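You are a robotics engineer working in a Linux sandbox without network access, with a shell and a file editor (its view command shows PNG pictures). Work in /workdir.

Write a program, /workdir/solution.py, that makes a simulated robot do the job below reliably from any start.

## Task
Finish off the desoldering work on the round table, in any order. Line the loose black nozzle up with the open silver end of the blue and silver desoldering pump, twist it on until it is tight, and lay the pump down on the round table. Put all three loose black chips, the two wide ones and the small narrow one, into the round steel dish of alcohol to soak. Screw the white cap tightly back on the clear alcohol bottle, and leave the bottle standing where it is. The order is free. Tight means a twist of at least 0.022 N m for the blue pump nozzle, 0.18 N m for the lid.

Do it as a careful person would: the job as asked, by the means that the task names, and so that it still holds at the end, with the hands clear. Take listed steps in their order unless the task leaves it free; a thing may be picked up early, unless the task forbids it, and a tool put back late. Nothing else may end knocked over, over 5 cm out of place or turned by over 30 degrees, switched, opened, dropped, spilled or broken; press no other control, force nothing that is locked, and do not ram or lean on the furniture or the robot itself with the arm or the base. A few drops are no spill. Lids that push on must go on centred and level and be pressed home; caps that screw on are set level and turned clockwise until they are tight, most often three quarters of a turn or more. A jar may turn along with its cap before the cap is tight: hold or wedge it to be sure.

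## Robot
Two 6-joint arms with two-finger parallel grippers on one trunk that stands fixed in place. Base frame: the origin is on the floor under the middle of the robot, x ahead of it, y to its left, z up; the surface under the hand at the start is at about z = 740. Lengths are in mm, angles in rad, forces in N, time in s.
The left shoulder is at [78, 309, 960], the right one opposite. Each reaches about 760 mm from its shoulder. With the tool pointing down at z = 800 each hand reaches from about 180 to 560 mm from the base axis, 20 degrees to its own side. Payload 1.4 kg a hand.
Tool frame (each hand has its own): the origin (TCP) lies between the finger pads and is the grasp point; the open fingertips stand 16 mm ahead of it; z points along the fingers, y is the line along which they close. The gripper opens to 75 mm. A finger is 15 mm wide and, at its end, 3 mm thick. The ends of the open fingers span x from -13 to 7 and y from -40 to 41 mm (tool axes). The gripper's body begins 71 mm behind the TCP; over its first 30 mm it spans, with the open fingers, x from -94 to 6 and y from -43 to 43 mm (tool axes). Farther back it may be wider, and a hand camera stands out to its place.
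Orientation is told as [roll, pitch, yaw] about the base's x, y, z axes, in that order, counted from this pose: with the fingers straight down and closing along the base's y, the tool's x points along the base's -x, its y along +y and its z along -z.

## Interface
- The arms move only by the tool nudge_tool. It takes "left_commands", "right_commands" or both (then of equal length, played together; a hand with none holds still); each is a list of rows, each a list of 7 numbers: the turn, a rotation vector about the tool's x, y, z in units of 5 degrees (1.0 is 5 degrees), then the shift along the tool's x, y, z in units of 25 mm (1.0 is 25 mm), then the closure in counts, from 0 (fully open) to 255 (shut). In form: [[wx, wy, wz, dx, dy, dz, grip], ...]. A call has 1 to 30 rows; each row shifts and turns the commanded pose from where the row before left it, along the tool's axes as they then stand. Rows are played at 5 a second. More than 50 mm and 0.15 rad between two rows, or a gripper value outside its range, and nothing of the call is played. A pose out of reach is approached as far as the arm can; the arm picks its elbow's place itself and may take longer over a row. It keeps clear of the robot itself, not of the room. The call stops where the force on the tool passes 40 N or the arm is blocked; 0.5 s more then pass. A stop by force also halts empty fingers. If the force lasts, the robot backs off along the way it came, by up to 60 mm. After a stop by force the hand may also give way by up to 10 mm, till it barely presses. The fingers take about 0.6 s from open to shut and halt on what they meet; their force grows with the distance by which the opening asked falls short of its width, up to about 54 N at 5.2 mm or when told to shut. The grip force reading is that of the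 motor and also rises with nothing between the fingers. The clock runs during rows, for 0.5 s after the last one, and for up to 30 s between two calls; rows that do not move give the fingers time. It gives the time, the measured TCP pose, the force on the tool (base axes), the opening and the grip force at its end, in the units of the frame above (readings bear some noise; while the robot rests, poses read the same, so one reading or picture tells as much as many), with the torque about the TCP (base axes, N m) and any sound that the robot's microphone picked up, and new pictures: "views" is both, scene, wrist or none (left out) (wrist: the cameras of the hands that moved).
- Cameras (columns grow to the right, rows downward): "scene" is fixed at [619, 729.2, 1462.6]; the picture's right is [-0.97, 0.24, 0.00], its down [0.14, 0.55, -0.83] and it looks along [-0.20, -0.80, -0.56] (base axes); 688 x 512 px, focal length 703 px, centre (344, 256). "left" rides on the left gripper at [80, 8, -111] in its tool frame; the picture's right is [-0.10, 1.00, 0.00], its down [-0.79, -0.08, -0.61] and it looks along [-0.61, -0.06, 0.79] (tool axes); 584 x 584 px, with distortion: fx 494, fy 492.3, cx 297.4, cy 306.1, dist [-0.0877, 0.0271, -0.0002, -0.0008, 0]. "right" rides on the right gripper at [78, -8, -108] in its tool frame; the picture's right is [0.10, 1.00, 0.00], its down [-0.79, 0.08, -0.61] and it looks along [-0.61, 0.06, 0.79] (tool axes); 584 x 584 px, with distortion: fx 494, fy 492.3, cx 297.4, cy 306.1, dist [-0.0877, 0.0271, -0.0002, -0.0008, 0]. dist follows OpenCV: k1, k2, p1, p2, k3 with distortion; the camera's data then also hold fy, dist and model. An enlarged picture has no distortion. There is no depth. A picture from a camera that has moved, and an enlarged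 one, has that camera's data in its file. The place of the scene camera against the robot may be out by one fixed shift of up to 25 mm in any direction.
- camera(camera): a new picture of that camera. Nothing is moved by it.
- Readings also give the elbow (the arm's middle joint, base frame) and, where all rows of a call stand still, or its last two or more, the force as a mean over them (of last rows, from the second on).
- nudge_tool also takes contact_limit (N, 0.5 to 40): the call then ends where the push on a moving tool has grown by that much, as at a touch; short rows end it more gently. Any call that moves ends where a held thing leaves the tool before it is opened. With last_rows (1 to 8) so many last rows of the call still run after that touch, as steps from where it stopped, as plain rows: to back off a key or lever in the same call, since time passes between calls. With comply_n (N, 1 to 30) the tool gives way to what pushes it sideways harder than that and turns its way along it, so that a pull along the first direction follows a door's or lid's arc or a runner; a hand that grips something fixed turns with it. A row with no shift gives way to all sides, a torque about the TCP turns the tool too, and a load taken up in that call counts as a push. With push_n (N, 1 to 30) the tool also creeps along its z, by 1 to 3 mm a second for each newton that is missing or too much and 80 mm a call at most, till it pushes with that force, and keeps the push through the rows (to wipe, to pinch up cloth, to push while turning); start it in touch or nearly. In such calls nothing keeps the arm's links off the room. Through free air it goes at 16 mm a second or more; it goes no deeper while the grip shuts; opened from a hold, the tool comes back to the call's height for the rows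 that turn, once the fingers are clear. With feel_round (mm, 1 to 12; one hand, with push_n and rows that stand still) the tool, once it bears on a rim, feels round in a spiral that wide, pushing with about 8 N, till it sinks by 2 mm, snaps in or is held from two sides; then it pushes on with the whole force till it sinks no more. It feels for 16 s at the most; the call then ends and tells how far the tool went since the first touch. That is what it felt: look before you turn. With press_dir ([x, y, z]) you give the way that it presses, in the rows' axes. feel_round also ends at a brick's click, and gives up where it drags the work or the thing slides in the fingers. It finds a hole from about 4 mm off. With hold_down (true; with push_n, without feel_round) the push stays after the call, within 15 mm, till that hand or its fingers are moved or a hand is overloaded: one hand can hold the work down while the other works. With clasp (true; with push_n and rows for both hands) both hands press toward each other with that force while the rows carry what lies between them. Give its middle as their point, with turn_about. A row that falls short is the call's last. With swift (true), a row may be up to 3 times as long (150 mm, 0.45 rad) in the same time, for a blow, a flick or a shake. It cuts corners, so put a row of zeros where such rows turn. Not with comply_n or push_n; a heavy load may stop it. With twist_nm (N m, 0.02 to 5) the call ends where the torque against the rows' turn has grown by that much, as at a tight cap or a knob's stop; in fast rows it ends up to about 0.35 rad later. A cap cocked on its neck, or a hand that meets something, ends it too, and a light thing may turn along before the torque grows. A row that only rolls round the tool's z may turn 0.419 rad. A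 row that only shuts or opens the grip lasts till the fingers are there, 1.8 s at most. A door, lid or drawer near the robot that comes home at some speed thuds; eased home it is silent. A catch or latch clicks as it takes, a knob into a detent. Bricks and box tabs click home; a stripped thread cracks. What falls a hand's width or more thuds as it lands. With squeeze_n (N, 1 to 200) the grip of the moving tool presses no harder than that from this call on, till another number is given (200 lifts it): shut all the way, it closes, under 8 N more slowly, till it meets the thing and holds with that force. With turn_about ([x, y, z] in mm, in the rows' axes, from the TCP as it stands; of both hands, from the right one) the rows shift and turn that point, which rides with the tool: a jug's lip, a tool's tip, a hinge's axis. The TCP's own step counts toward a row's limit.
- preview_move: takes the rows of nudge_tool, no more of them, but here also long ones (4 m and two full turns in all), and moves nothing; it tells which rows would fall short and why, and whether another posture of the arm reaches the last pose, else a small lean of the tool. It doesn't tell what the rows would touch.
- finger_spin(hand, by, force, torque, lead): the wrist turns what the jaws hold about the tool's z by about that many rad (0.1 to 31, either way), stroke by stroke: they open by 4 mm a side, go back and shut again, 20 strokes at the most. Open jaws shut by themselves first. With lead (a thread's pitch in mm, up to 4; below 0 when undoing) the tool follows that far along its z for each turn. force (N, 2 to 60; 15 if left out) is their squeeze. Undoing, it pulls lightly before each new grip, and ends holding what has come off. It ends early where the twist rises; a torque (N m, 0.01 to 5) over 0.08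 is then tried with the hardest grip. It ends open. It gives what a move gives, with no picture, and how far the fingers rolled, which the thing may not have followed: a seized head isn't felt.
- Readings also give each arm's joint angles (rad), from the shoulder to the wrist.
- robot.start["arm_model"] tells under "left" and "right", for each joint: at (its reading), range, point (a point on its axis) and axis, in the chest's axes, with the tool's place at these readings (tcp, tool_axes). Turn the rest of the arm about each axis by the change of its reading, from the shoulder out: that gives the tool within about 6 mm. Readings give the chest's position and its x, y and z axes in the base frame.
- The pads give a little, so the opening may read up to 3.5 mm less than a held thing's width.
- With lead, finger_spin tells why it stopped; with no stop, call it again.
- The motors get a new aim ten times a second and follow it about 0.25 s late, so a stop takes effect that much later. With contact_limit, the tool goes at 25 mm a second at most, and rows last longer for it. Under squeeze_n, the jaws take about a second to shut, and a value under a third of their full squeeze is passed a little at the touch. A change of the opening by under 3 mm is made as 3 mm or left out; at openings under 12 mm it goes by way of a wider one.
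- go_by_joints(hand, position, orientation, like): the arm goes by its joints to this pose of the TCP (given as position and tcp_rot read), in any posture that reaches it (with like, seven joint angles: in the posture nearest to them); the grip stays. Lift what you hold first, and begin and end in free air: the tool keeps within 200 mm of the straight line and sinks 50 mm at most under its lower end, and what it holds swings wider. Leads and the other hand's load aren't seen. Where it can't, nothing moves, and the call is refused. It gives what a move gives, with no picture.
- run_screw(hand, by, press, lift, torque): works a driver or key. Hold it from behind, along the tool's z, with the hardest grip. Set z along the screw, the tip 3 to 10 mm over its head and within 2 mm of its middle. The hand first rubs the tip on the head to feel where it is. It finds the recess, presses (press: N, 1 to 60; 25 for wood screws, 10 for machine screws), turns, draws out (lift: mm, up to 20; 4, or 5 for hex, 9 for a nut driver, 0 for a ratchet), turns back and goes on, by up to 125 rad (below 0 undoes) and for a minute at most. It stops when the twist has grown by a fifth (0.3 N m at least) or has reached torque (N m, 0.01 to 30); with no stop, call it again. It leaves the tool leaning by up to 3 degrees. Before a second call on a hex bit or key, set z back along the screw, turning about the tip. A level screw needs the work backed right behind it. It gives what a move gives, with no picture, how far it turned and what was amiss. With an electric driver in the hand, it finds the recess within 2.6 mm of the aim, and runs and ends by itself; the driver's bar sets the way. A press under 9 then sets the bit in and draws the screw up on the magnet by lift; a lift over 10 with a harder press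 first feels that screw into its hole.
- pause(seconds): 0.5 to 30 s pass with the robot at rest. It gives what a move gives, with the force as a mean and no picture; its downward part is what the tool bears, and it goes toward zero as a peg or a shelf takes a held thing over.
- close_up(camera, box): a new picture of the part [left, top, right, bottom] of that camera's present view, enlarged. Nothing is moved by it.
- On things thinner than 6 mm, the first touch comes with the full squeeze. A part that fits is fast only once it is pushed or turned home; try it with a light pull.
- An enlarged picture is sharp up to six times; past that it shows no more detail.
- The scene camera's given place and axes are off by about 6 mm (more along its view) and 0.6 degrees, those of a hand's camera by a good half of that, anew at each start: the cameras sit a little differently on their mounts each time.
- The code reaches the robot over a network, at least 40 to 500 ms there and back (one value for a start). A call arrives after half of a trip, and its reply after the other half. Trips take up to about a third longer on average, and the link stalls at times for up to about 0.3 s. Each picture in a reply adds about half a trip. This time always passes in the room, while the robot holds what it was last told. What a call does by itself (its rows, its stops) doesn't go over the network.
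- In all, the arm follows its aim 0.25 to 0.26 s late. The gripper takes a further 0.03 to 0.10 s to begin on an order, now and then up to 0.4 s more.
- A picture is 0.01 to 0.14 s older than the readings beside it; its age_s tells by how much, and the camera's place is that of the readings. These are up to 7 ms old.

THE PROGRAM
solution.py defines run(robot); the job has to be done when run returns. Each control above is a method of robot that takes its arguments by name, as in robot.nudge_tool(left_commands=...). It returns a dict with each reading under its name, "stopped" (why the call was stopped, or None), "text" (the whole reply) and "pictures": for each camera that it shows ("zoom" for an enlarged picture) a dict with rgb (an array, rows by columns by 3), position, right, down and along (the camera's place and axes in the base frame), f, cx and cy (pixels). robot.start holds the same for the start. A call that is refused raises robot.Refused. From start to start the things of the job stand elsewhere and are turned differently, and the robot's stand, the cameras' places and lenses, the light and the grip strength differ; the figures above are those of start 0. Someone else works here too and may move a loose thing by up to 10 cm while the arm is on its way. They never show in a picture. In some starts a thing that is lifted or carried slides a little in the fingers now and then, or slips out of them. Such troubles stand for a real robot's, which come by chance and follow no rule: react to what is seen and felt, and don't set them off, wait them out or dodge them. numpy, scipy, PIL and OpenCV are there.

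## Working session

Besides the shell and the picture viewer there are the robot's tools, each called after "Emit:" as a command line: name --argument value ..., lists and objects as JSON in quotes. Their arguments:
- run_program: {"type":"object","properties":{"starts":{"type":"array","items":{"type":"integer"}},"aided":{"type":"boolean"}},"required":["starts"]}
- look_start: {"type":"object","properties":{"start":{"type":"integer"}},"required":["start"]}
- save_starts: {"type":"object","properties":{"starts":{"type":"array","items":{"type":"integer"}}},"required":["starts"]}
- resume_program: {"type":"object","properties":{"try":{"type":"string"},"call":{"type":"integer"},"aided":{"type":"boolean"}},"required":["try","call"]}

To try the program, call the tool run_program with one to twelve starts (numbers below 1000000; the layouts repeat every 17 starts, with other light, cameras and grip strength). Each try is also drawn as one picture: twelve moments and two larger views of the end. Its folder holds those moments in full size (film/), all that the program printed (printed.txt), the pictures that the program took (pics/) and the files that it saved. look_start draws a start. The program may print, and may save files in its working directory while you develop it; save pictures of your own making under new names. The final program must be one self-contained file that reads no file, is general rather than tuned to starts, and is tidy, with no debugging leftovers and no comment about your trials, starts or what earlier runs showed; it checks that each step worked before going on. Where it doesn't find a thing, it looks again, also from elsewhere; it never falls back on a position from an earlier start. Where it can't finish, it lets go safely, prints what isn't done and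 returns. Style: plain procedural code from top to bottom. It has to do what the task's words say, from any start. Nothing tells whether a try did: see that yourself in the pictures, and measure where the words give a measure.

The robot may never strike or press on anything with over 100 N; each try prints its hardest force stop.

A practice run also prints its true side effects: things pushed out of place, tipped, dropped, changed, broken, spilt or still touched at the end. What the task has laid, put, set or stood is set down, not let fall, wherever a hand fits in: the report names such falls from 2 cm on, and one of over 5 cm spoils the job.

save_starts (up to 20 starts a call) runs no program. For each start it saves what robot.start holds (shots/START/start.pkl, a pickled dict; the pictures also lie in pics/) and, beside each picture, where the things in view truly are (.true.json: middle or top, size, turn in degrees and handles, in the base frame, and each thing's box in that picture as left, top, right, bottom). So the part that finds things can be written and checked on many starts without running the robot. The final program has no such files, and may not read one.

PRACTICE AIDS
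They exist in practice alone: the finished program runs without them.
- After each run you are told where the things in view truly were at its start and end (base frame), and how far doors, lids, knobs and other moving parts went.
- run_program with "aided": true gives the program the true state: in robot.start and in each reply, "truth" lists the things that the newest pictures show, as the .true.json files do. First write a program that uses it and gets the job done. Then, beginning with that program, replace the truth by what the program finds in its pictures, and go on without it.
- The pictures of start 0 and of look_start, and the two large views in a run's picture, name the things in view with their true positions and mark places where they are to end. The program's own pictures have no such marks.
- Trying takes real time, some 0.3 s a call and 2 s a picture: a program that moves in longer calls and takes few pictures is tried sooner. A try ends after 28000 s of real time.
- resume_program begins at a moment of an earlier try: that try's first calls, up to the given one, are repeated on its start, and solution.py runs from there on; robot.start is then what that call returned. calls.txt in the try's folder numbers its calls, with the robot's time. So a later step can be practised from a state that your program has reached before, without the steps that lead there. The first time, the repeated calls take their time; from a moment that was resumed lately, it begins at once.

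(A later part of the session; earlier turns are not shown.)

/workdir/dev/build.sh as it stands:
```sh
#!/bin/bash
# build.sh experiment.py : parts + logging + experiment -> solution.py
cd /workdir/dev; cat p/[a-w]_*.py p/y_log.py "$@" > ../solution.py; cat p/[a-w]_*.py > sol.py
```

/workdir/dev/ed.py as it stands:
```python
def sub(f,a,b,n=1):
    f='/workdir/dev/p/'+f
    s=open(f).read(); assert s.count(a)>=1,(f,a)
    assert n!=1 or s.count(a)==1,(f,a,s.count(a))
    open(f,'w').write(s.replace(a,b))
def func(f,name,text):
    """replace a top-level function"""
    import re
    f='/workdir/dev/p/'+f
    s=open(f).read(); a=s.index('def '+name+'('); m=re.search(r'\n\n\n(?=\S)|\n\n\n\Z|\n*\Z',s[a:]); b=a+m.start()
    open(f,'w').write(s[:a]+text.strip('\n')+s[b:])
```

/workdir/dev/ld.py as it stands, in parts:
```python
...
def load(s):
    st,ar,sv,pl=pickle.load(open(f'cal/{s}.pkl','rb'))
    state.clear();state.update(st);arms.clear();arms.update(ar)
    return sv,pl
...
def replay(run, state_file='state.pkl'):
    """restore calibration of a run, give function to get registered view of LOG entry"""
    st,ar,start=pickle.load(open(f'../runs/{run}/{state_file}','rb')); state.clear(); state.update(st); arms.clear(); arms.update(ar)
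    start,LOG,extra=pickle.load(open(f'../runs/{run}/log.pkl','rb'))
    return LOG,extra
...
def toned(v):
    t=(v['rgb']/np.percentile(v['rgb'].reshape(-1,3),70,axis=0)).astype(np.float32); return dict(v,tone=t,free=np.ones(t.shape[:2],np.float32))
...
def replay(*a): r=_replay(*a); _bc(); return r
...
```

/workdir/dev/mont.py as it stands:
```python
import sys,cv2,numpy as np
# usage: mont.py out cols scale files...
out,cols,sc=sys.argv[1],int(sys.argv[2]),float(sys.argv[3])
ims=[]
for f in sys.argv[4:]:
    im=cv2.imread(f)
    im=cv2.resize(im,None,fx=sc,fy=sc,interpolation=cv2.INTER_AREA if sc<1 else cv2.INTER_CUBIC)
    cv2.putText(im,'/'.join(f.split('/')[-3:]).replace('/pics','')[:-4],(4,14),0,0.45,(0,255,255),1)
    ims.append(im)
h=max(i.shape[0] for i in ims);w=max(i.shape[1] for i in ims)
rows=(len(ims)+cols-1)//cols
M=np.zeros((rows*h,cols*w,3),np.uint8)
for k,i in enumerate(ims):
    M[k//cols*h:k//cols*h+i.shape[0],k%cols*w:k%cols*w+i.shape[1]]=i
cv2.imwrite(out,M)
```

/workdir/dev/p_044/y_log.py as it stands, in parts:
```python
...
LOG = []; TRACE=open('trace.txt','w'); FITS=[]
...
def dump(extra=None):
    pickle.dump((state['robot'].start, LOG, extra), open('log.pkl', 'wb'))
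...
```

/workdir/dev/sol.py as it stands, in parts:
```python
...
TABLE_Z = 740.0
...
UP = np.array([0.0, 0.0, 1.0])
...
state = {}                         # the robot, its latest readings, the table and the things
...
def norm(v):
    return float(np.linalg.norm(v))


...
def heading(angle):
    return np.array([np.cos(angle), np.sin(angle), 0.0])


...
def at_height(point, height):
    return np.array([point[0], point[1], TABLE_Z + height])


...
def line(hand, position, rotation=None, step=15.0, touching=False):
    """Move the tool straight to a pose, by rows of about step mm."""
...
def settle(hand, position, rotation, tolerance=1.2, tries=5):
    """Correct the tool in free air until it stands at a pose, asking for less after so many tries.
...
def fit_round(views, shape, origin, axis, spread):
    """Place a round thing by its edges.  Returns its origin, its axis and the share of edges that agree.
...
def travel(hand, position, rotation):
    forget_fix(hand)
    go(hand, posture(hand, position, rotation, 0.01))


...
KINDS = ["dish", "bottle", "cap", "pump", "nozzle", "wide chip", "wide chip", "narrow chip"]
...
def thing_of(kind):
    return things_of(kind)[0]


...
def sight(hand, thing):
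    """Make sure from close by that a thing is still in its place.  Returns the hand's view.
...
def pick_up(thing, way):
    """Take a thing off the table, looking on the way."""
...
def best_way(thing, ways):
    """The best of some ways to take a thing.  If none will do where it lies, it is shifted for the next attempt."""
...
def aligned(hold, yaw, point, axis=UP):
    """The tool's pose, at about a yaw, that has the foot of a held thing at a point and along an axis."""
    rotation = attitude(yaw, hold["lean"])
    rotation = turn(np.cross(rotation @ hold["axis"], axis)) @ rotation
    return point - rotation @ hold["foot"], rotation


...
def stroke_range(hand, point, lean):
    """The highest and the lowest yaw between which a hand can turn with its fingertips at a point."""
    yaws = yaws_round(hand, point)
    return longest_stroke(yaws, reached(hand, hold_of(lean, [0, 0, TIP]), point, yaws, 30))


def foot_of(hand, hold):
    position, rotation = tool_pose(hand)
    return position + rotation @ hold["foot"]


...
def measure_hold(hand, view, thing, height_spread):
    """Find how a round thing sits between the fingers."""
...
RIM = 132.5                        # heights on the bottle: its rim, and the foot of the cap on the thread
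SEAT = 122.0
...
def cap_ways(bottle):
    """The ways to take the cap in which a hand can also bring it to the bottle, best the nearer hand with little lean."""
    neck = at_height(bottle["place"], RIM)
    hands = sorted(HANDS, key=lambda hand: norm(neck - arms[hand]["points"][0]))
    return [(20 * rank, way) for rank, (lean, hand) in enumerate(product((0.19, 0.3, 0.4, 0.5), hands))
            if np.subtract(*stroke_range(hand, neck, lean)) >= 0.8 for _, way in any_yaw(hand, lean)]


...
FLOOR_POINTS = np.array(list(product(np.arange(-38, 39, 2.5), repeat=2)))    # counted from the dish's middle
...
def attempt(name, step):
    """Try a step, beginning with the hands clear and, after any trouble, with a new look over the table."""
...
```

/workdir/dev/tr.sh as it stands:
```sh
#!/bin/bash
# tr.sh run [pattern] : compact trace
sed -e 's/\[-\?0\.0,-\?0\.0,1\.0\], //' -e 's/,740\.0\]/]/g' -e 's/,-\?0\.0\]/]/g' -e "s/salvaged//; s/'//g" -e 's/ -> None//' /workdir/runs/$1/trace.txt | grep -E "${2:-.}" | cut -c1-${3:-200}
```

View /tmp/pecks.png

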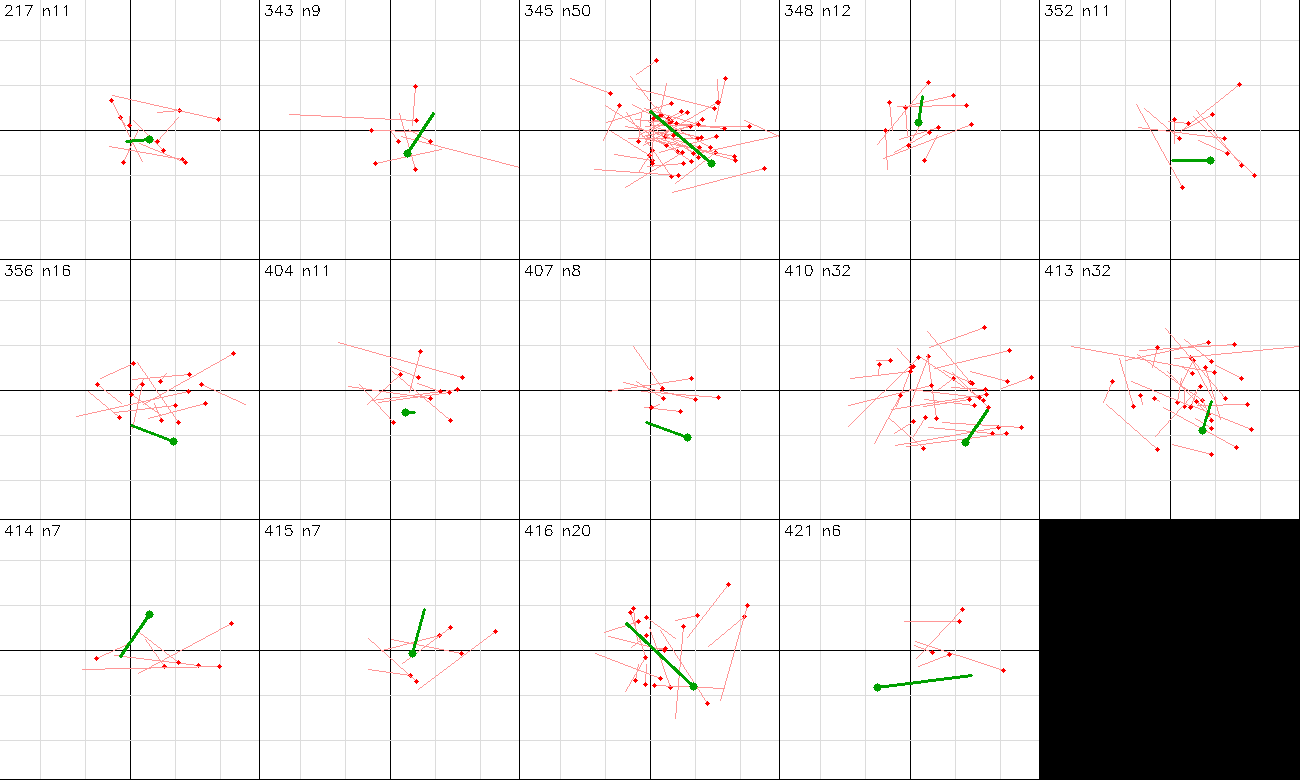

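```bash
cd /workdir/dev; python3 -c "
import json;print(json.load(open('../shots/0/pics/000_scene.true.json'))['things'][0])"; cat > t106.py <<'E'
import pickle,numpy as np
from scipy.optimize import minimize
np.set_printoptions(precision=2,suppress=True,linewidth=200)
out=pickle.load(open('/tmp/pk.pkl','rb'))
def rot(v,a): return np.array([v[0]*np.cos(a)+v[1]*np.sin(a),-v[0]*np.sin(a)+v[1]*np.cos(a)])
for frame in ('yaw','bearing'):
  D=[]
  for run,yaw,b,end,P in out:
    Q=[p for p in P if p[3][2]-p[2][2]>864]; A=[];F=[]
    for i,(n,fr,miss,foot,_) in enumerate(Q):
        k=i%36
        sp=(0.25*(k//5) if run[:3]<='044' else 0.22*k**.5)*np.array([np.cos(2.4*k),np.sin(2.4*k)])
        a=yaw if frame=='yaw' else b
        A.append(rot(sp,a));F.append(rot(fr,a))
    D.append((np.array(A),np.array(F),run[:3]>='044'))
  g=np.stack(np.meshgrid(np.arange(-3,3.01,.2),np.arange(-3,3.01,.2)),-1).reshape(-1,2)
  def nll(x):
    mu=x[:2]; s0=np.exp(x[2]); tot=0
    pr=np.exp(-((g-mu)**2).sum(1)/2/s0**2); pr/=pr.sum()
    for A,F,new in D:
        s=np.exp(x[3+new]); h=1/(1+np.exp(-x[5+new]))
        p=h*np.exp(-((g[:,None]-(A+x[7]*F))**2).sum(2)/2/s**2)
        tot-=np.log(pr@(np.prod(1-p[:,:-1],1)*p[:,-1]))
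    return tot
  r=minimize(nll,[0,0,-.5,0,0,-1,-1,.3]); x=r.x
  print(frame,r.fun,'mu',x[:2],'spread',np.exp(x[2]),'width old/new',np.exp(x[3:5]),'peak',1/(1+np.exp(-x[5:7])),'from',x[7],'se',np.sqrt(np.diag(r.hess_inv)))
E
python3 t106.py; grep -n "def sight" -A42 p/j_look.py; grep -n '"bottle"\|"cap"' p/h_fit.py
```

```text
{'name': 'alcohol bottle', 'centre': [421.0, 126.0, 806.0], 'size': [52.0, 52.0, 133.0], 'yaw': 173.0, 'tilt': 0, 'foot_top_z': [740.0, 873.0], 'box': [361, 364, 404, 460]}
yaw 237.44349774812787 mu [1.35 0.33] spread 0.2980369704267252 width old/new [1.68 1.11] peak [0.25 0.22] from 0.8806494886223086 se [0.93 0.44 1.63 0.51 0.52 0.4  0.7  0.52]
bearing 237.8254894415384 mu [ 1.21 -0.71] spread 0.28850633979538703 width old/new [1.87 1.12] peak [0.24 0.22] from 0.9968395568050968 se [0.78 0.62 1.42 0.52 0.48 0.35 0.63 0.58]
80:def sight(hand, thing):
81-    """Make sure from close by that a thing is still in its place.  Returns the hand's view.
82-
83-    Less is asked of a thing that was missed like this before and has since been found again.
84-    """
85-    kind, place, view = thing["kind"], thing["place"], prepare(look(hand))
86-    least, slack = STILL_THERE[kind]
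87-    if kind in SHAPES:
88-        height, reach = (85, 50) if kind == "bottle" else (10, 30)
89-        zoom = zoom_on(view, at_height(place, height), reach)
90-        foot, _, score = fit_round([zoom], SHAPES[kind], place, UP, np.array([2.5, 2.5, 0.01, 0.003]))
91-        matches = [dict(place=foot, score=score)]
92-    elif kind in RINGS:
93-        matches = [find([view], kind, place, 12)]
94-    else:
95-        shades = [dict(view, tone=gain * view["tone"]) for gain in (1.0, 1.5, 0.75)]    # for shadow and for glare
96-        matches = (refine_flat([shade], thing, 14) if kind in LOOKS else fit_nozzle([shade], place) for shade in shades)
97-        slant = norm((view["C"] - place)[:2]) / (view["C"][2] - TABLE_Z)
98-        slack += 7 * max(slant - 1, 0)    # at a slant a thing's front passes for its top
99-    doubts = min(state["doubted"].count(kind), 3)
100-    for match in matches:
101-        if match["score"] >= least * 0.8 ** doubts and norm(match["place"] - place) <= slack + 1.5 * doubts:
102-            if kind in SHAPES or kind in RINGS:
103-                thing["place"] = match["place"]
104-            return view
105-    state["doubted"].append(kind)
106-    raise Trouble(f"the {kind} is not where it was")
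107-
108-
```

```bash
cd /workdir/dev; cat > x28.py <<'E'
def seat_cap(hand, cap, bottle):
    first, last = stroke_range(hand, at_height(bottle["place"], RIM), cap["lean"])
    yaw = max(np.linspace(first - 0.4, last + 0.4, 20), key=lambda yaw: heading(yaw) @ (state["table"] - bottle["place"]))
    travel(hand, *aligned(cap, yaw, at_height(bottle["place"], RIM + 25)))
    measure_hold(hand, sight(hand, bottle), cap, 1.0)
    line(hand, *aligned(cap, yaw, at_height(bottle["place"], RIM + 7)), 5)
    aims=list(product(np.arange(-1.0,2.6,0.5),np.arange(-1.5,1.6,0.5)))
    rng=np.random.default_rng(int(abs(state['table'][0])*1000)); rng.shuffle(aims); out=[]
    def offset():
        T={t['name']:np.array(t['centre']) for t in state['readings'].get('truth',[])}
        return T['lid']-T['alcohol bottle'] if 'lid' in T and 'alcohol bottle' in T else np.full(3,np.nan)
    try:
      for a,b in aims:
        measure_hold(hand, sight(hand, bottle), cap, 0.5)
        true0,est0=offset(),foot_of(hand,cap)-bottle['place']
        neck = at_height(bottle["place"], RIM) + a*heading(yaw)+b*heading(yaw+np.pi/2)
        settle(hand, *aligned(cap, yaw, neck + 3 * UP), 0.8, 6)
        fr=foot_of(hand,cap)-bottle['place']
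        line(hand, *aligned(cap, yaw, neck - 6 * UP), 2, touching=True)
        ms=foot_of(hand,cap)-bottle['place']; ok=False
        if foot_of(hand, cap)[2] < neck[2] - 3:
            line(hand, *aligned(cap, yaw, at_height(neck, SEAT + 1)), 2, touching=True)
            ok=foot_of(hand, cap)[2] < TABLE_Z + SEAT + 4.5
        out.append((a,b,ok,yaw,true0,est0,fr,ms))
        line(hand, *aligned(cap, yaw, neck + 7 * UP), 3)
    finally: pickle.dump(out,open('out.pkl','wb'))
def run(robot):
    state.update(robot=robot, readings=dict(robot.start), calibrated=False, unsure=False, detours=0,
                 sought=list(KINDS), doubted=[], failed=[], carried=[], soaking=np.zeros(len(FLOOR_POINTS), np.float32))
    def step():
        bottle, cap = thing_of("bottle"), thing_of("cap")
        way = best_way(cap, cap_ways(bottle)); pick_up(cap, way); seat_cap(way[0], cap, bottle)
    for _ in range(2):
        if attempt('peck',step) or os.path.exists('out.pkl'): break
E
./build.sh x28.py
```

```text
(no output)
```

Emit:
run_program --starts '[410,413,416,345,404,400,356,402]' --aided true

```text
start 410: the program crashed; ended at 116 s after 50 calls; force stops 0; side effects: alcohol bottle/cap is still touched; picture: runs/046_start410/film.png
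truly, at the start (base frame, mm): alcohol bottle middle [402.0, 195.0, 806.0], turned 1.0 degrees; salvaged KVM3618T driver chip middle [372.0, -81.0, 742.0], turned 101.0 degrees; wash dish middle [481.0, -99.0, 763.0], turned -45.0 degrees; salvaged KVM3618 driver chip middle [408.0, -202.0, 742.0], turned -112.0 degrees; logic chip middle [383.0, -3.0, 743.0], turned -127.0 degrees; blue desoldering pump middle [348.0, 21.0, 750.0], turned -52.0 degrees; round table top [495.0, 0.0, 740.0], turned -45.0 degrees; blue pump nozzle middle [297.0, -85.0, 753.0], turned -45.0 degrees; blue pump release button middle [360.0, 30.0, 761.0], slid to -0.0 (shut 0.0, open 2.0); lid middle [255.0, 71.0, 748.0], turned -45.0 degrees; blue pump plunger middle [399.0, 60.0, 753.0], slid to -0.0 (shut 0.0, open 26.0); white pocket screwdriver middle [615.0, -74.0, 746.0], turned 174.0 degrees
truly, at the end (base frame, mm): alcohol bottle middle [402.0, 195.0, 806.0], turned 1.0 degrees; salvaged KVM3618T driver chip middle [372.0, -81.0, 742.0], turned 101.0 degrees; wash dish middle [481.0, -99.0, 763.0], turned -45.0 degrees; salvaged KVM3618 driver chip middle [408.0, -202.0, 742.0], turned -112.0 degrees; logic chip middle [383.0, -3.0, 743.0], turned -127.0 degrees; blue desoldering pump middle [348.0, 21.0, 750.0], turned -52.0 degrees; round table top [495.0, 0.0, 740.0], turned -45.0 degrees; lid middle [401.0, 196.0, 890.0], turned -63.0 degrees; blue pump plunger middle [399.0, 60.0, 753.0], slid to -0.0 (shut 0.0, open 26.0); blue pump release button middle [360.0, 30.0, 761.0], slid to -0.0 (shut 0.0, open 2.0); newspaper middle [586.0, 100.0, 744.0], its own corners [[427.0, 76.0, 740.0], [454.0, 46.0, 740.0], [652.0, 227.0, 740.0], [626.0, 256.0, 740.0]], 57% lying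 open; blue pump nozzle middle [297.0, -85.0, 753.0], turned -45.0 degrees; set square middle [695.0, -33.0, 741.0], turned -45.0 degrees; white pocket screwdriver middle [615.0, -74.0, 746.0], turned 174.0 degrees
truly, parts that move: blue pump release button slides from 0 (shut) to 2 (open) mm: -0 at the start, -0 to -0 on the way, -0 at the end; blue pump plunger slides from 0 (shut) to 26 (open) mm: -0 at the start, -0 to -0 on the way, -0 at the end
Traceback (most recent call last):
  File "solution.py", line 2103, in run
    if attempt('peck',step) or os.path.exists('out.pkl'): break
       ~~~~~~~^^^^^^^^^^^^^
  File "solution.py", line 1966, in attempt
    step()
    ~~~~^^
  File "solution.py", line 2101, in step
    way = best_way(cap, cap_ways(bottle)); pick_up(cap, way); seat_cap(way[0], cap, bottle)
                                                              ~~~~~~~~^^^^^^^^^^^^^^^^^^^^^
  File "solution.py", line 2084, in seat_cap
    true0,est0=offset(),foot_of(hand,cap)-bottle['place']
               ~~~~~~^^
  File "solution.py", line 2079, in offset
    T={t['name']:np.array(t['centre']) for t in state['readings'].get('truth',[])}
                          ~^^^^^^^^^^
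KeyError: 'centre'

start 413: the program crashed; ended at 114 s after 51 calls; force stops 0; side effects: alcohol bottle/cap is still touched; picture: runs/046_start413/film.png
truly, at the start (base frame, mm): alcohol bottle middle [449.0, 230.0, 806.0], turned -18.0 degrees; salvaged KVM3618T driver chip middle [506.0, -222.0, 742.0], turned -103.0 degrees; wash dish middle [437.0, -18.0, 763.0], turned -132.0 degrees; salvaged KVM3618 driver chip middle [470.0, -181.0, 742.0], turned 121.0 degrees; logic chip middle [476.0, -128.0, 743.0], turned 124.0 degrees; blue desoldering pump middle [384.0, 56.0, 750.0], turned -52.0 degrees; round table top [530.0, 36.0, 740.0], turned -45.0 degrees; blue pump nozzle middle [332.0, -49.0, 753.0], turned -45.0 degrees; blue pump release button middle [395.0, 65.0, 761.0], slid to -0.0 (shut 0.0, open 2.0); lid middle [290.0, 106.0, 748.0], turned -45.0 degrees; blue pump plunger middle [434.0, 95.0, 753.0], slid to -0.0 (shut 0.0, open 26.0); blue soldering iron middle [624.0, -161.0, 755.0], turned -97.0 degrees; white pocket screwdriver middle [650.0, -39.0, 746.0], turned 174.0 degrees
truly, at the end (base frame, mm): alcohol bottle middle [449.0, 230.0, 806.0], turned -18.0 degrees; salvaged KVM3618T driver chip middle [506.0, -222.0, 742.0], turned -103.0 degrees; wash dish middle [437.0, -18.0, 763.0], turned -132.0 degrees; salvaged KVM3618 driver chip middle [470.0, -181.0, 742.0], turned 121.0 degrees; logic chip middle [476.0, -128.0, 743.0], turned 124.0 degrees; blue desoldering pump middle [384.0, 56.0, 750.0], turned -52.0 degrees; round table top [530.0, 36.0, 740.0], turned -45.0 degrees; lid middle [448.0, 230.0, 892.0], turned -67.0 degrees; blue pump plunger middle [434.0, 95.0, 753.0], slid to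 -0.0 (shut 0.0, open 26.0); blue pump release button middle [395.0, 65.0, 761.0], slid to -0.0 (shut 0.0, open 2.0); newspaper middle [621.0, 136.0, 744.0], its own corners [[462.0, 112.0, 740.0], [489.0, 82.0, 740.0], [687.0, 262.0, 740.0], [661.0, 291.0, 740.0]], 57% lying open; blue pump nozzle middle [332.0, -49.0, 753.0], turned -45.0 degrees; set square middle [731.0, 3.0, 741.0], turned -45.0 degrees; white pocket screwdriver middle [650.0, -39.0, 746.0], turned 174.0 degrees
truly, parts that move: blue pump release button slides from 0 (shut) to 2 (open) mm: -0 at the start, -0 to -0 on the way, -0 at the end; blue pump plunger slides from 0 (shut) to 26 (open) mm: -0 at the start, -0 to -0 on the way, -0 at the end
Traceback (most recent call last):
  File "solution.py", line 2103, in run
    if attempt('peck',step) or os.path.exists('out.pkl'): break
       ~~~~~~~^^^^^^^^^^^^^
  File "solution.py", line 1966, in attempt
    step()
    ~~~~^^
  File "solution.py", line 2101, in step
    way = best_way(cap, cap_ways(bottle)); pick_up(cap, way); seat_cap(way[0], cap, bottle)
                                                              ~~~~~~~~^^^^^^^^^^^^^^^^^^^^^
  File "solution.py", line 2084, in seat_cap
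    true0,est0=offset(),foot_of(hand,cap)-bottle['place']
               ~~~~~~^^
  File "solution.py", line 2079, in offset
    T={t['name']:np.array(t['centre']) for t in state['readings'].get('truth',[])}
                          ~^^^^^^^^^^
KeyError: 'centre'

start 416: the program crashed; ended at 116 s after 52 calls; force stops 0; side effects: alcohol bottle/cap is still touched; picture: runs/046_start416/film.png
truly, at the start (base frame, mm): alcohol bottle middle [512.0, 118.0, 806.0], turned 123.0 degrees; salvaged KVM3618T driver chip middle [529.0, -233.0, 742.0], turned -76.0 degrees; wash dish middle [587.0, -134.0, 763.0], turned -45.0 degrees; salvaged KVM3618 driver chip middle [582.0, -293.0, 742.0], turned 19.0 degrees; logic chip middle [499.0, -122.0, 743.0], turned -137.0 degrees; blue desoldering pump middle [454.0, -14.0, 750.0], turned -52.0 degrees; round table top [601.0, -35.0, 740.0], turned -45.0 degrees; blue pump nozzle middle [403.0, -120.0, 753.0], turned -45.0 degrees; lid middle [361.0, 35.0, 748.0], turned -45.0 degrees; blue pump plunger middle [505.0, 25.0, 753.0], slid to -0.0 (shut 0.0, open 26.0)
truly, at the end (base frame, mm): alcohol bottle middle [512.0, 118.0, 806.0], turned 123.0 degrees; salvaged KVM3618T driver chip middle [529.0, -233.0, 742.0], turned -76.0 degrees; wash dish middle [587.0, -134.0, 763.0], turned -45.0 degrees; salvaged KVM3618 driver chip middle [582.0, -293.0, 742.0], turned 19.0 degrees; logic chip middle [499.0, -122.0, 743.0], turned -137.0 degrees; blue desoldering pump middle [454.0, -14.0, 750.0], turned -52.0 degrees; lid middle [510.0, 121.0, 885.0], turned -60.0 degrees; blue pump plunger middle [505.0, 25.0, 753.0], slid to -0.0 (shut 0.0, open 26.0); blue pump release button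 middle [466.0, -5.0, 761.0], slid to -0.0 (shut 0.0, open 2.0); newspaper middle [692.0, 65.0, 744.0], its own corners [[533.0, 41.0, 740.0], [560.0, 11.0, 740.0], [758.0, 192.0, 740.0], [732.0, 221.0, 740.0]], 57% lying open; blue pump nozzle middle [403.0, -120.0, 753.0], turned -45.0 degrees; white pocket screwdriver middle [721.0, -110.0, 746.0], turned 174.0 degrees; set square middle [802.0, -68.0, 741.0], turned -45.0 degrees; blue soldering iron middle [694.0, -232.0, 755.0], turned -97.0 degrees
truly, parts that move: blue pump plunger slides from 0 (shut) to 26 (open) mm: -0 at the start, -0 to -0 on the way, -0 at the end; blue pump release button slides from 0 (shut) to 2 (open) mm: -0 at the start, -0 to -0 on the way, -0 at the end
Traceback (most recent call last):
  File "solution.py", line 2103, in run
    if attempt('peck',step) or os.path.exists('out.pkl'): break
       ~~~~~~~^^^^^^^^^^^^^
  File "solution.py", line 1966, in attempt
    step()
    ~~~~^^
  File "solution.py", line 2101, in step
    way = best_way(cap, cap_ways(bottle)); pick_up(cap, way); seat_cap(way[0], cap, bottle)
                                                              ~~~~~~~~^^^^^^^^^^^^^^^^^^^^^
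  File "solution.py", line 2084, in seat_cap
    true0,est0=offset(),foot_of(hand,cap)-bottle['place']
               ~~~~~~^^
  File "solution.py", line 2079, in offset
    T={t['name']:np.array(t['centre']) for t in state['readings'].get('truth',[])}
                          ~^^^^^^^^^^
KeyError: 'centre'

start 345: the program crashed; ended at 120 s after 49 calls; force stops 0; side effects: alcohol bottle/cap is still touched; picture: runs/046_start345/film.png
truly, at the start (base frame, mm): alcohol bottle middle [449.0, 230.0, 806.0], turned -18.0 degrees; salvaged KVM3618T driver chip middle [506.0, -222.0, 742.0], turned -103.0 degrees; wash dish middle [437.0, -18.0, 763.0], turned -132.0 degrees; salvaged KVM3618 driver chip middle [470.0, -181.0, 742.0], turned 121.0 degrees; logic chip middle [476.0, -128.0, 743.0], turned 124.0 degrees; blue desoldering pump middle [384.0, 56.0, 750.0], turned -52.0 degrees; round table top [530.0, 36.0, 740.0], turned -45.0 degrees; blue pump nozzle middle [332.0, -49.0, 753.0], turned -45.0 degrees; blue pump release button middle [395.0, 65.0, 761.0], slid to -0.0 (shut 0.0, open 2.0); lid middle [290.0, 106.0, 748.0], turned -45.0 degrees; blue pump plunger middle [434.0, 95.0, 753.0], slid to -0.0 (shut 0.0, open 26.0); blue soldering iron middle [624.0, -161.0, 755.0], turned -97.0 degrees; white pocket screwdriver middle [650.0, -39.0, 746.0], turned 174.0 degrees
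truly, at the end (base frame, mm): alcohol bottle middle [449.0, 230.0, 806.0], turned -18.0 degrees; salvaged KVM3618T driver chip middle [506.0, -222.0, 742.0], turned -103.0 degrees; wash dish middle [437.0, -18.0, 763.0], turned -132.0 degrees; salvaged KVM3618 driver chip middle [470.0, -181.0, 742.0], turned 121.0 degrees; logic chip middle [476.0, -128.0, 743.0], turned 124.0 degrees; blue desoldering pump middle [384.0, 56.0, 750.0], turned -52.0 degrees; round table top [530.0, 36.0, 740.0], turned -45.0 degrees; lid middle [448.0, 231.0, 891.0], turned -68.0 degrees; blue pump plunger middle [434.0, 95.0, 753.0], slid to -0.0 (shut 0.0, open 26.0); blue pump release button middle [395.0, 65.0, 761.0], slid to -0.0 (shut 0.0, open 2.0); newspaper middle [621.0, 136.0, 744.0], its own corners [[462.0, 112.0, 740.0], [489.0, 82.0, 740.0], [687.0, 262.0, 740.0], [661.0, 291.0, 740.0]], 57% lying open; blue pump nozzle middle [332.0, -49.0, 753.0], turned -45.0 degrees; set square middle [731.0, 3.0, 741.0], turned -45.0 degrees; white pocket screwdriver middle [650.0, -39.0, 746.0], turned 174.0 degrees
truly, parts that move: blue pump release button slides from 0 (shut) to 2 (open) mm: -0 at the start, -0 to -0 on the way, -0 at the end; blue pump plunger slides from 0 (shut) to 26 (open) mm: -0 at the start, -0 to -0 on the way, -0 at the end
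Traceback (most recent call last):
  File "solution.py", line 2103, in run
    if attempt('peck',step) or os.path.exists('out.pkl'): break
       ~~~~~~~^^^^^^^^^^^^^
  File "solution.py", line 1966, in attempt
    step()
    ~~~~^^
  File "solution.py", line 2101, in step
    way = best_way(cap, cap_ways(bottle)); pick_up(cap, way); seat_cap(way[0], cap, bottle)
                                                              ~~~~~~~~^^^^^^^^^^^^^^^^^^^^^
  File "solution.py", line 2084, in seat_cap
    true0,est0=offset(),foot_of(hand,cap)-bottle['place']
               ~~~~~~^^
  File "solution.py", line 2079, in offset
    T={t['name']:np.array(t['centre']) for t in state['readings'].get('truth',[])}
                          ~^^^^^^^^^^
KeyError: 'centre'

start 404: the program crashed; ended at 110 s after 49 calls; force stops 0; side effects: alcohol bottle/cap is still touched; picture: runs/046_start404/film.png
truly, at the start (base frame, mm): alcohol bottle middle [496.0, 277.0, 806.0], turned 62.0 degrees; salvaged KVM3618T driver chip middle [509.0, 41.0, 742.0], turned -158.0 degrees; wash dish middle [552.0, -28.0, 763.0], turned -45.0 degrees; salvaged KVM3618 driver chip middle [502.0, -129.0, 742.0], turned 48.0 degrees; logic chip middle [512.0, -86.0, 743.0], turned -45.0 degrees; blue desoldering pump middle [419.0, 92.0, 750.0], turned -52.0 degrees; round table top [566.0, 71.0, 740.0], turned -45.0 degrees; blue pump nozzle middle [368.0, -14.0, 753.0], turned -45.0 degrees; lid middle [325.0, 142.0, 748.0], turned -45.0 degrees; blue pump release button middle [430.0, 101.0, 761.0], slid to -0.0 (shut 0.0, open 2.0); blue pump plunger middle [469.0, 131.0, 753.0], slid to -0.0 (shut 0.0, open 26.0)
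truly, at the end (base frame, mm): alcohol bottle middle [496.0, 277.0, 806.0], turned 62.0 degrees; salvaged KVM3618T driver chip middle [509.0, 41.0, 742.0], turned -158.0 degrees; wash dish middle [552.0, -28.0, 763.0], turned -45.0 degrees; salvaged KVM3618 driver chip middle [502.0, -129.0, 742.0], turned 48.0 degrees; logic chip middle [512.0, -86.0, 743.0], turned -45.0 degrees; blue desoldering pump middle [419.0, 92.0, 750.0], turned -52.0 degrees; round table top [566.0, 71.0, 740.0], turned -45.0 degrees; lid middle [496.0, 278.0, 891.0], turned -91.0 degrees; blue pump plunger middle [469.0, 131.0, 753.0], slid to -0.0 (shut 0.0, open 26.0); blue pump release button middle [430.0, 101.0, 761.0], slid to -0.0 (shut 0.0, open 2.0); newspaper middle [657.0, 171.0, 744.0], its own corners [[498.0, 147.0, 740.0], [524.0, 117.0, 740.0], [722.0, 298.0, 740.0], [697.0, 327.0, 740.0]], 57% lying open; blue pump nozzle middle [368.0, -14.0, 753.0], turned -45.0 degrees; set square middle [766.0, 38.0, 741.0], turned -45.0 degrees; white pocket screwdriver middle [686.0, -4.0, 746.0], turned 174.0 degrees
truly, parts that move: blue pump release button slides from 0 (shut) to 2 (open) mm: -0 at the start, -0 to -0 on the way, -0 at the end; blue pump plunger slides from 0 (shut) to 26 (open) mm: -0 at the start, -0 to -0 on the way, -0 at the end; green pump plunger slides from 0 (shut) to 26 (open) mm: -0 at the start, -0 to -0 on the way, -0 at the end
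Traceback (most recent call last):
  File "solution.py", line 2103, in run
    if attempt('peck',step) or os.path.exists('out.pkl'): break
       ~~~~~~~^^^^^^^^^^^^^
  File "solution.py", line 1966, in attempt
    step()
    ~~~~^^
  File "solution.py", line 2101, in step
    way = best_way(cap, cap_ways(bottle)); pick_up(cap, way); seat_cap(way[0], cap, bottle)
                                                              ~~~~~~~~^^^^^^^^^^^^^^^^^^^^^
  File "solution.py", line 2084, in seat_cap
    true0,est0=offset(),foot_of(hand,cap)-bottle['place']
               ~~~~~~^^
  File "solution.py", line 2079, in offset
    T={t['name']:np.array(t['centre']) for t in state['readings'].get('truth',[])}
                          ~^^^^^^^^^^
KeyError: 'centre'

start 400: the program crashed; ended at 114 s after 54 calls; force stops 0; side effects: alcohol bottle/cap is still touched; picture: runs/046_start400/film.png
truly, at the start (base frame, mm): alcohol bottle middle [422.0, 192.0, 806.0], turned -84.0 degrees; salvaged KVM3618T driver chip middle [390.0, -37.0, 742.0], turned 1.0 degrees; wash dish middle [516.0, -64.0, 763.0], turned -45.0 degrees; salvaged KVM3618 driver chip middle [375.0, -107.0, 742.0], turned -79.0 degrees; logic chip middle [448.0, -23.0, 743.0], turned 6.0 degrees; blue desoldering pump middle [384.0, 56.0, 750.0], turned -52.0 degrees; round table top [530.0, 35.0, 740.0], turned -45.0 degrees; blue pump nozzle middle [332.0, -49.0, 753.0], turned -45.0 degrees; blue pump release button middle [395.0, 65.0, 761.0], slid to -0.0 (shut 0.0, open 2.0); lid middle [290.0, 106.0, 748.0], turned -45.0 degrees; blue pump plunger middle [434.0, 95.0, 753.0], slid to -0.0 (shut 0.0, open 26.0); blue soldering iron middle [624.0, -161.0, 755.0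], turned -97.0 degrees; white pocket screwdriver middle [650.0, -39.0, 746.0], turned 174.0 degrees
truly, at the end (base frame, mm): alcohol bottle middle [422.0, 192.0, 806.0], turned -84.0 degrees; salvaged KVM3618T driver chip middle [390.0, -37.0, 742.0], turned 1.0 degrees; wash dish middle [516.0, -64.0, 763.0], turned -45.0 degrees; salvaged KVM3618 driver chip middle [375.0, -107.0, 742.0], turned -79.0 degrees; logic chip middle [448.0, -23.0, 743.0], turned 6.0 degrees; blue desoldering pump middle [384.0, 56.0, 750.0], turned -52.0 degrees; round table top [530.0, 35.0, 740.0], turned -45.0 degrees; lid middle [423.0, 192.0, 890.0], turned -54.0 degrees; blue pump plunger middle [434.0, 95.0, 753.0], slid to -0.0 (shut 0.0, open 26.0); blue pump release button middle [395.0, 65.0, 761.0], slid to -0.0 (shut 0.0, open 2.0); newspaper middle [621.0, 135.0, 744.0], its own corners [[462.0, 112.0, 740.0], [489.0, 82.0, 740.0], [687.0, 262.0, 740.0], [661.0, 291.0, 740.0]], 57% lying open; blue pump nozzle middle [332.0, -49.0, 753.0], turned -45.0 degrees; white pocket screwdriver middle [650.0, -39.0, 746.0], turned 174.0 degrees; set square middle [731.0, 3.0, 741.0], turned -45.0 degrees; blue soldering iron middle [624.0, -161.0, 755.0], turned -97.0 degrees
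truly, parts that move: blue pump release button slides from 0 (shut) to 2 (open) mm: -0 at the start, -0 to -0 on the way, -0 at the end; blue pump plunger slides from 0 (shut) to 26 (open) mm: -0 at the start, -0 to -0 on the way, -0 at the end
Traceback (most recent call last):
  File "solution.py", line 2103, in run
    if attempt('peck',step) or os.path.exists('out.pkl'): break
       ~~~~~~~^^^^^^^^^^^^^
  File "solution.py", line 1966, in attempt
    step()
    ~~~~^^
  File "solution.py", line 2101, in step
    way = best_way(cap, cap_ways(bottle)); pick_up(cap, way); seat_cap(way[0], cap, bottle)
                                                              ~~~~~~~~^^^^^^^^^^^^^^^^^^^^^
  File "solution.py", line 2084, in seat_cap
    true0,est0=offset(),foot_of(hand,cap)-bottle['place']
               ~~~~~~^^
  File "solution.py", line 2079, in offset
    T={t['name']:np.array(t['centre']) for t in state['readings'].get('truth',[])}
                          ~^^^^^^^^^^
KeyError: 'centre'

start 356: the program crashed; ended at 109 s after 51 calls; force stops 0; side effects: alcohol bottle/cap is still touched; picture: runs/046_start356/film.png
truly, at the start (base frame, mm): alcohol bottle middle [486.0, 133.0, 806.0], turned 60.0 degrees; salvaged KVM3618T driver chip middle [589.0, -141.0, 742.0], turned -146.0 degrees; wash dish middle [513.0, -82.0, 763.0], turned 52.0 degrees; salvaged KVM3618 driver chip middle [538.0, -263.0, 742.0], turned -148.0 degrees; logic chip middle [467.0, -138.0, 743.0], turned -42.0 degrees; blue desoldering pump middle [454.0, -14.0, 750.0], turned -52.0 degrees; round table top [601.0, -35.0, 740.0], turned -45.0 degrees; blue pump nozzle middle [403.0, -120.0, 753.0], turned -45.0 degrees; lid middle [361.0,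 35.0, 748.0], turned -45.0 degrees; blue pump release button middle [466.0, -6.0, 761.0], slid to -0.0 (shut 0.0, open 2.0); blue pump plunger middle [505.0, 24.0, 753.0], slid to -0.0 (shut 0.0, open 26.0)
truly, at the end (base frame, mm): alcohol bottle middle [486.0, 133.0, 806.0], turned 60.0 degrees; salvaged KVM3618T driver chip middle [589.0, -141.0, 742.0], turned -146.0 degrees; wash dish middle [513.0, -82.0, 763.0], turned 52.0 degrees; salvaged KVM3618 driver chip middle [538.0, -263.0, 742.0], turned -148.0 degrees; logic chip middle [467.0, -138.0, 743.0], turned -42.0 degrees; blue desoldering pump middle [454.0, -14.0, 750.0], turned -52.0 degrees; round table top [601.0, -35.0, 740.0], turned -45.0 degrees; lid middle [486.0, 134.0, 890.0], turned -58.0 degrees; blue pump plunger middle [505.0, 24.0, 753.0], slid to -0.0 (shut 0.0, open 26.0); blue pump release button middle [466.0, -6.0, 761.0], slid to -0.0 (shut 0.0, open 2.0); newspaper middle [692.0, 65.0, 744.0], its own corners [[533.0, 41.0, 740.0], [560.0, 11.0, 740.0], [758.0, 191.0, 740.0], [732.0, 221.0, 740.0]], 57% lying open; blue pump nozzle middle [403.0, -120.0, 753.0], turned -45.0 degrees; white pocket screwdriver middle [721.0, -110.0, 746.0], turned 174.0 degrees; set square middle [801.0, -68.0, 741.0], turned -45.0 degrees
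truly, parts that move: blue pump release button slides from 0 (shut) to 2 (open) mm: -0 at the start, -0 to -0 on the way, -0 at the end; blue pump plunger slides from 0 (shut) to 26 (open) mm: -0 at the start, -0 to -0 on the way, -0 at the end
Traceback (most recent call last):
  File "solution.py", line 2103, in run
    if attempt('peck',step) or os.path.exists('out.pkl'): break
       ~~~~~~~^^^^^^^^^^^^^
  File "solution.py", line 1966, in attempt
    step()
    ~~~~^^
  File "solution.py", line 2101, in step
    way = best_way(cap, cap_ways(bottle)); pick_up(cap, way); seat_cap(way[0], cap, bottle)
                                                              ~~~~~~~~^^^^^^^^^^^^^^^^^^^^^
  File "solution.py", line 2084, in seat_cap
    true0,est0=offset(),foot_of(hand,cap)-bottle['place']
               ~~~~~~^^
  File "solution.py", line 2079, in offset
    T={t['name']:np.array(t['centre']) for t in state['readings'].get('truth',[])}
                          ~^^^^^^^^^^
KeyError: 'centre'

start 402: the program ran to its end; ended at 117 s after 51 calls; force stops 0; side effects: alcohol bottle/cap is still touched; picture: runs/046_start402/film.png
truly, at the start (base frame, mm): alcohol bottle middle [385.0, 107.0, 806.0], turned -52.0 degrees; salvaged KVM3618T driver chip middle [419.0, -53.0, 742.0], turned 50.0 degrees; wash dish middle [504.0, -76.0, 763.0], turned -157.0 degrees; salvaged KVM3618 driver chip middle [401.0, -125.0, 742.0], turned -158.0 degrees; logic chip middle [334.0, -51.0, 743.0], turned -13.0 degrees; blue desoldering pump middle [419.0, 21.0, 750.0], turned -52.0 degrees; round table top [566.0, 0.0, 740.0], turned -45.0 degrees; lid middle [325.0, 71.0, 748.0], turned -45.0 degrees; blue pump release button middle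 [430.0, 30.0, 761.0], slid to -0.0 (shut 0.0, open 2.0); blue pump plunger middle [469.0, 60.0, 753.0], slid to -0.0 (shut 0.0, open 26.0); blue pump nozzle middle [368.0, -85.0, 753.0], turned -45.0 degrees; newspaper middle [657.0, 100.0, 744.0], its own corners [[498.0, 76.0, 740.0], [524.0, 46.0, 740.0], [722.0, 227.0, 740.0], [697.0, 256.0, 740.0]], 57% lying open
truly, at the end (base frame, mm): alcohol bottle middle [385.0, 107.0, 806.0], turned -52.0 degrees; salvaged KVM3618T driver chip middle [419.0, -53.0, 742.0], turned 50.0 degrees; wash dish middle [504.0, -76.0, 763.0], turned -157.0 degrees; salvaged KVM3618 driver chip middle [401.0, -125.0, 742.0], turned -158.0 degrees; logic chip middle [334.0, -51.0, 743.0], turned -13.0 degrees; blue desoldering pump middle [419.0, 21.0, 750.0], turned -52.0 degrees; round table top [566.0, 0.0, 740.0], turned -45.0 degrees; lid middle [384.0, 108.0, 891.0], turned 44.0 degrees; blue pump release button middle [430.0, 30.0, 761.0], slid to -0.0 (shut 0.0, open 2.0); blue pump plunger middle [469.0, 60.0, 753.0], slid to -0.0 (shut 0.0, open 26.0); blue pump nozzle middle [368.0, -85.0, 753.0], turned -45.0 degrees; newspaper middle [657.0, 100.0, 744.0], its own corners [[498.0, 76.0, 740.0], [524.0, 46.0, 740.0], [722.0, 227.0, 740.0], [697.0, 256.0, 740.0]], 57% lying open; white pocket screwdriver middle [686.0, -75.0, 746.0], turned 174.0 degrees; set square middle [766.0, -33.0, 741.0], turned -45.0 degrees
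truly, parts that move: blue pump release button slides from 0 (shut) to 2 (open) mm: -0 at the start, -0 to -0 on the way, -0 at the end; blue pump plunger slides from 0 (shut) to 26 (open) mm: -0 at the start, -0 to -0 on the way, -0 at the end
An attempt to peck failed: the bottle is not where it was.
```

```bash
cd /workdir/dev; sed -i "s/for t in state\['readings'\].get('truth',\[\])}/for t in state['readings'].get('truth',[]) if 'centre' in t}/" x28.py; ./tr.sh 046_start402 'fit_round|best_way|stroke|pick_up|unreg' 170 | tail -9; grep -n STILL_THERE -A2 p/j_look.py | head -5; ls ../runs/046_start402/pics | tail -4; python3 mont.py /tmp/m.png 2 0.8 $(ls ../runs/046_start402/pics/*left.png | tail -2)
```

```text
[27 53.4] best_way (cap, [322.3,74.0], 0.0, 0.85) ... -> [left, 4.19, 0.19] 
[33 94.0] fit_round -> [[322.6,73.9], 0.71] (far, 13.6, 15.5) d=[0.26,-0.07]
[37 98.0] unregistered left
[38 98.0] fit_round -> [[321.9,73.8], 0.56] (far, 13.6, 15.5) d=[-0.64,-0.08]
[42 103.2] pick_up (cap, [321.9,73.8], 0.0, 0.85) [left, 4.19, 0.19] w=26.5 foot=[2.3,0.0,17.2]
[42 103.2] stroke_range left [381.0,111.0,872.5] 0.19 -> [1.47, -2.4] 
[47 113.1] fit_round -> [[381.3,110.9], 0.58] (whole, 24.85, 70.1) d=[0.34,-0.1]
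[48 113.1] fit_round -> [[1.0,-0.1,18.1], [-0.19,-0.01,-0.98], 0.96] (far, 13.6, 15.5) d=[-1.3,-0.2,0.9]
[51 115.8] fit_round -> [[380.8,111.5], 0.46] (whole, 24.85, 70.1) d=[-0.59,0.66]
6:STILL_THERE = {"dish": (0.33, 8), "bottle": (0.48, 8), "cap": (0.52, 5), "pump": (0.25, 10), "nozzle": (0.65, 5),
7-               "wide chip": (0.3, 3), "narrow chip": (0.35, 3), "fallen cap": (0.5, 6), "rolled cap": (0.3, 8),
8-               "fallen nozzle": (0.3, 8)}
--
86:    least, slack = STILL_THERE[kind]
062_left.json
062_left.png
063_zoom.json
063_zoom.png
```

View /tmp/m.png

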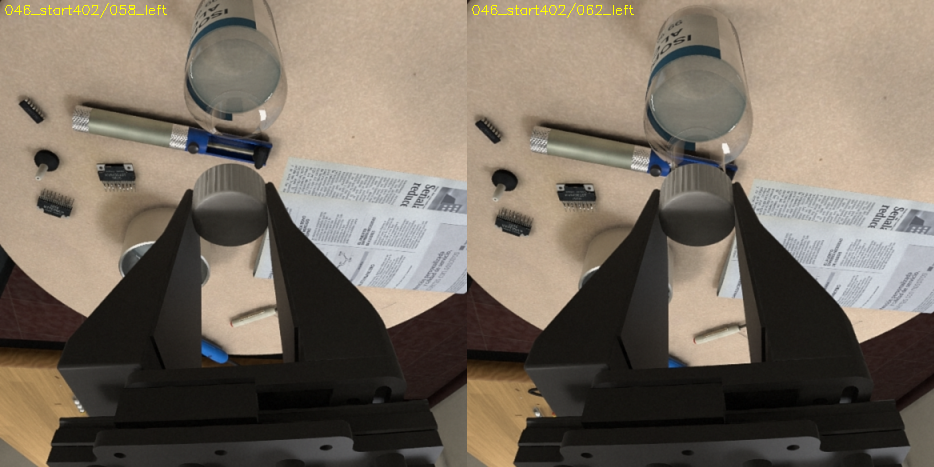

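```bash
cd /workdir/dev; cat > t107.py <<'E'
from ld import *
from multiprocessing import Pool
def one(run):
    try: LOG,F=replay(run)
    except Exception: return None
    F=[f for f in F if f[2][0][:2]==('whole',24.85) and len(f[1])==1]
    if not F: return None
    true=[f[6][2] for f in F]; false=[]
    rng=np.random.default_rng(0)
    for n,views,shape,origin,axis,spread,r in F[:2]+F[-1:]:
        v=toned(views[0])
        for _ in range(6):
            p=r[0]+rng.uniform(12,30)*heading(rng.uniform(0,6.3))
            o,a,ag=fit_round([v],shape,p,UP,spread)
            if norm(o-p)<=8 and norm(o-r[0])>3: false.append(ag)
    return run,int(run.split('start')[1])%17,min(true),np.mean(true),false
runs=[r for r in sorted(os.listdir('../runs')) if r[:3] in('036','038','042','044','045','046') and os.path.exists(f'../runs/{r}/log.pkl')]
with Pool(6) as p: R=[r for r in p.map(one,runs) if r]
for r in sorted(R,key=lambda r:r[2])[:8]: print(r[:2],round(r[2],2),round(r[3],2))
f=np.concatenate([r[4] for r in R]); print(len(f),np.percentile(f,[50,90,97,99,100]))
E
python3 t107.py; ./build.sh x28.py
```

```text
('045_start413', 5) 0.54 0.73
('038_start140', 4) 0.56 0.7
('045_start410', 2) 0.56 0.66
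('044_start348', 8) 0.6 0.71
('036_start95', 10) 0.61 0.71
('042_start322', 16) 0.62 0.71
('042_start321', 15) 0.62 0.66
('038_start147', 11) 0.63 0.69
982 [0.28 0.36 0.4  0.42 0.5 ]
```

```bash
cd /workdir/dev; python3 - <<'E'
from ed import *
sub('j_look.py','"bottle": (0.48, 8)','"bottle": (0.44, 8)')
E
./build.sh x28.py; grep -n "if 'centre' in t" ../solution.py | head
```

```text
2079:        T={t['name']:np.array(t['centre']) for t in state['readings'].get('truth',[]) if 'centre' in t}
```

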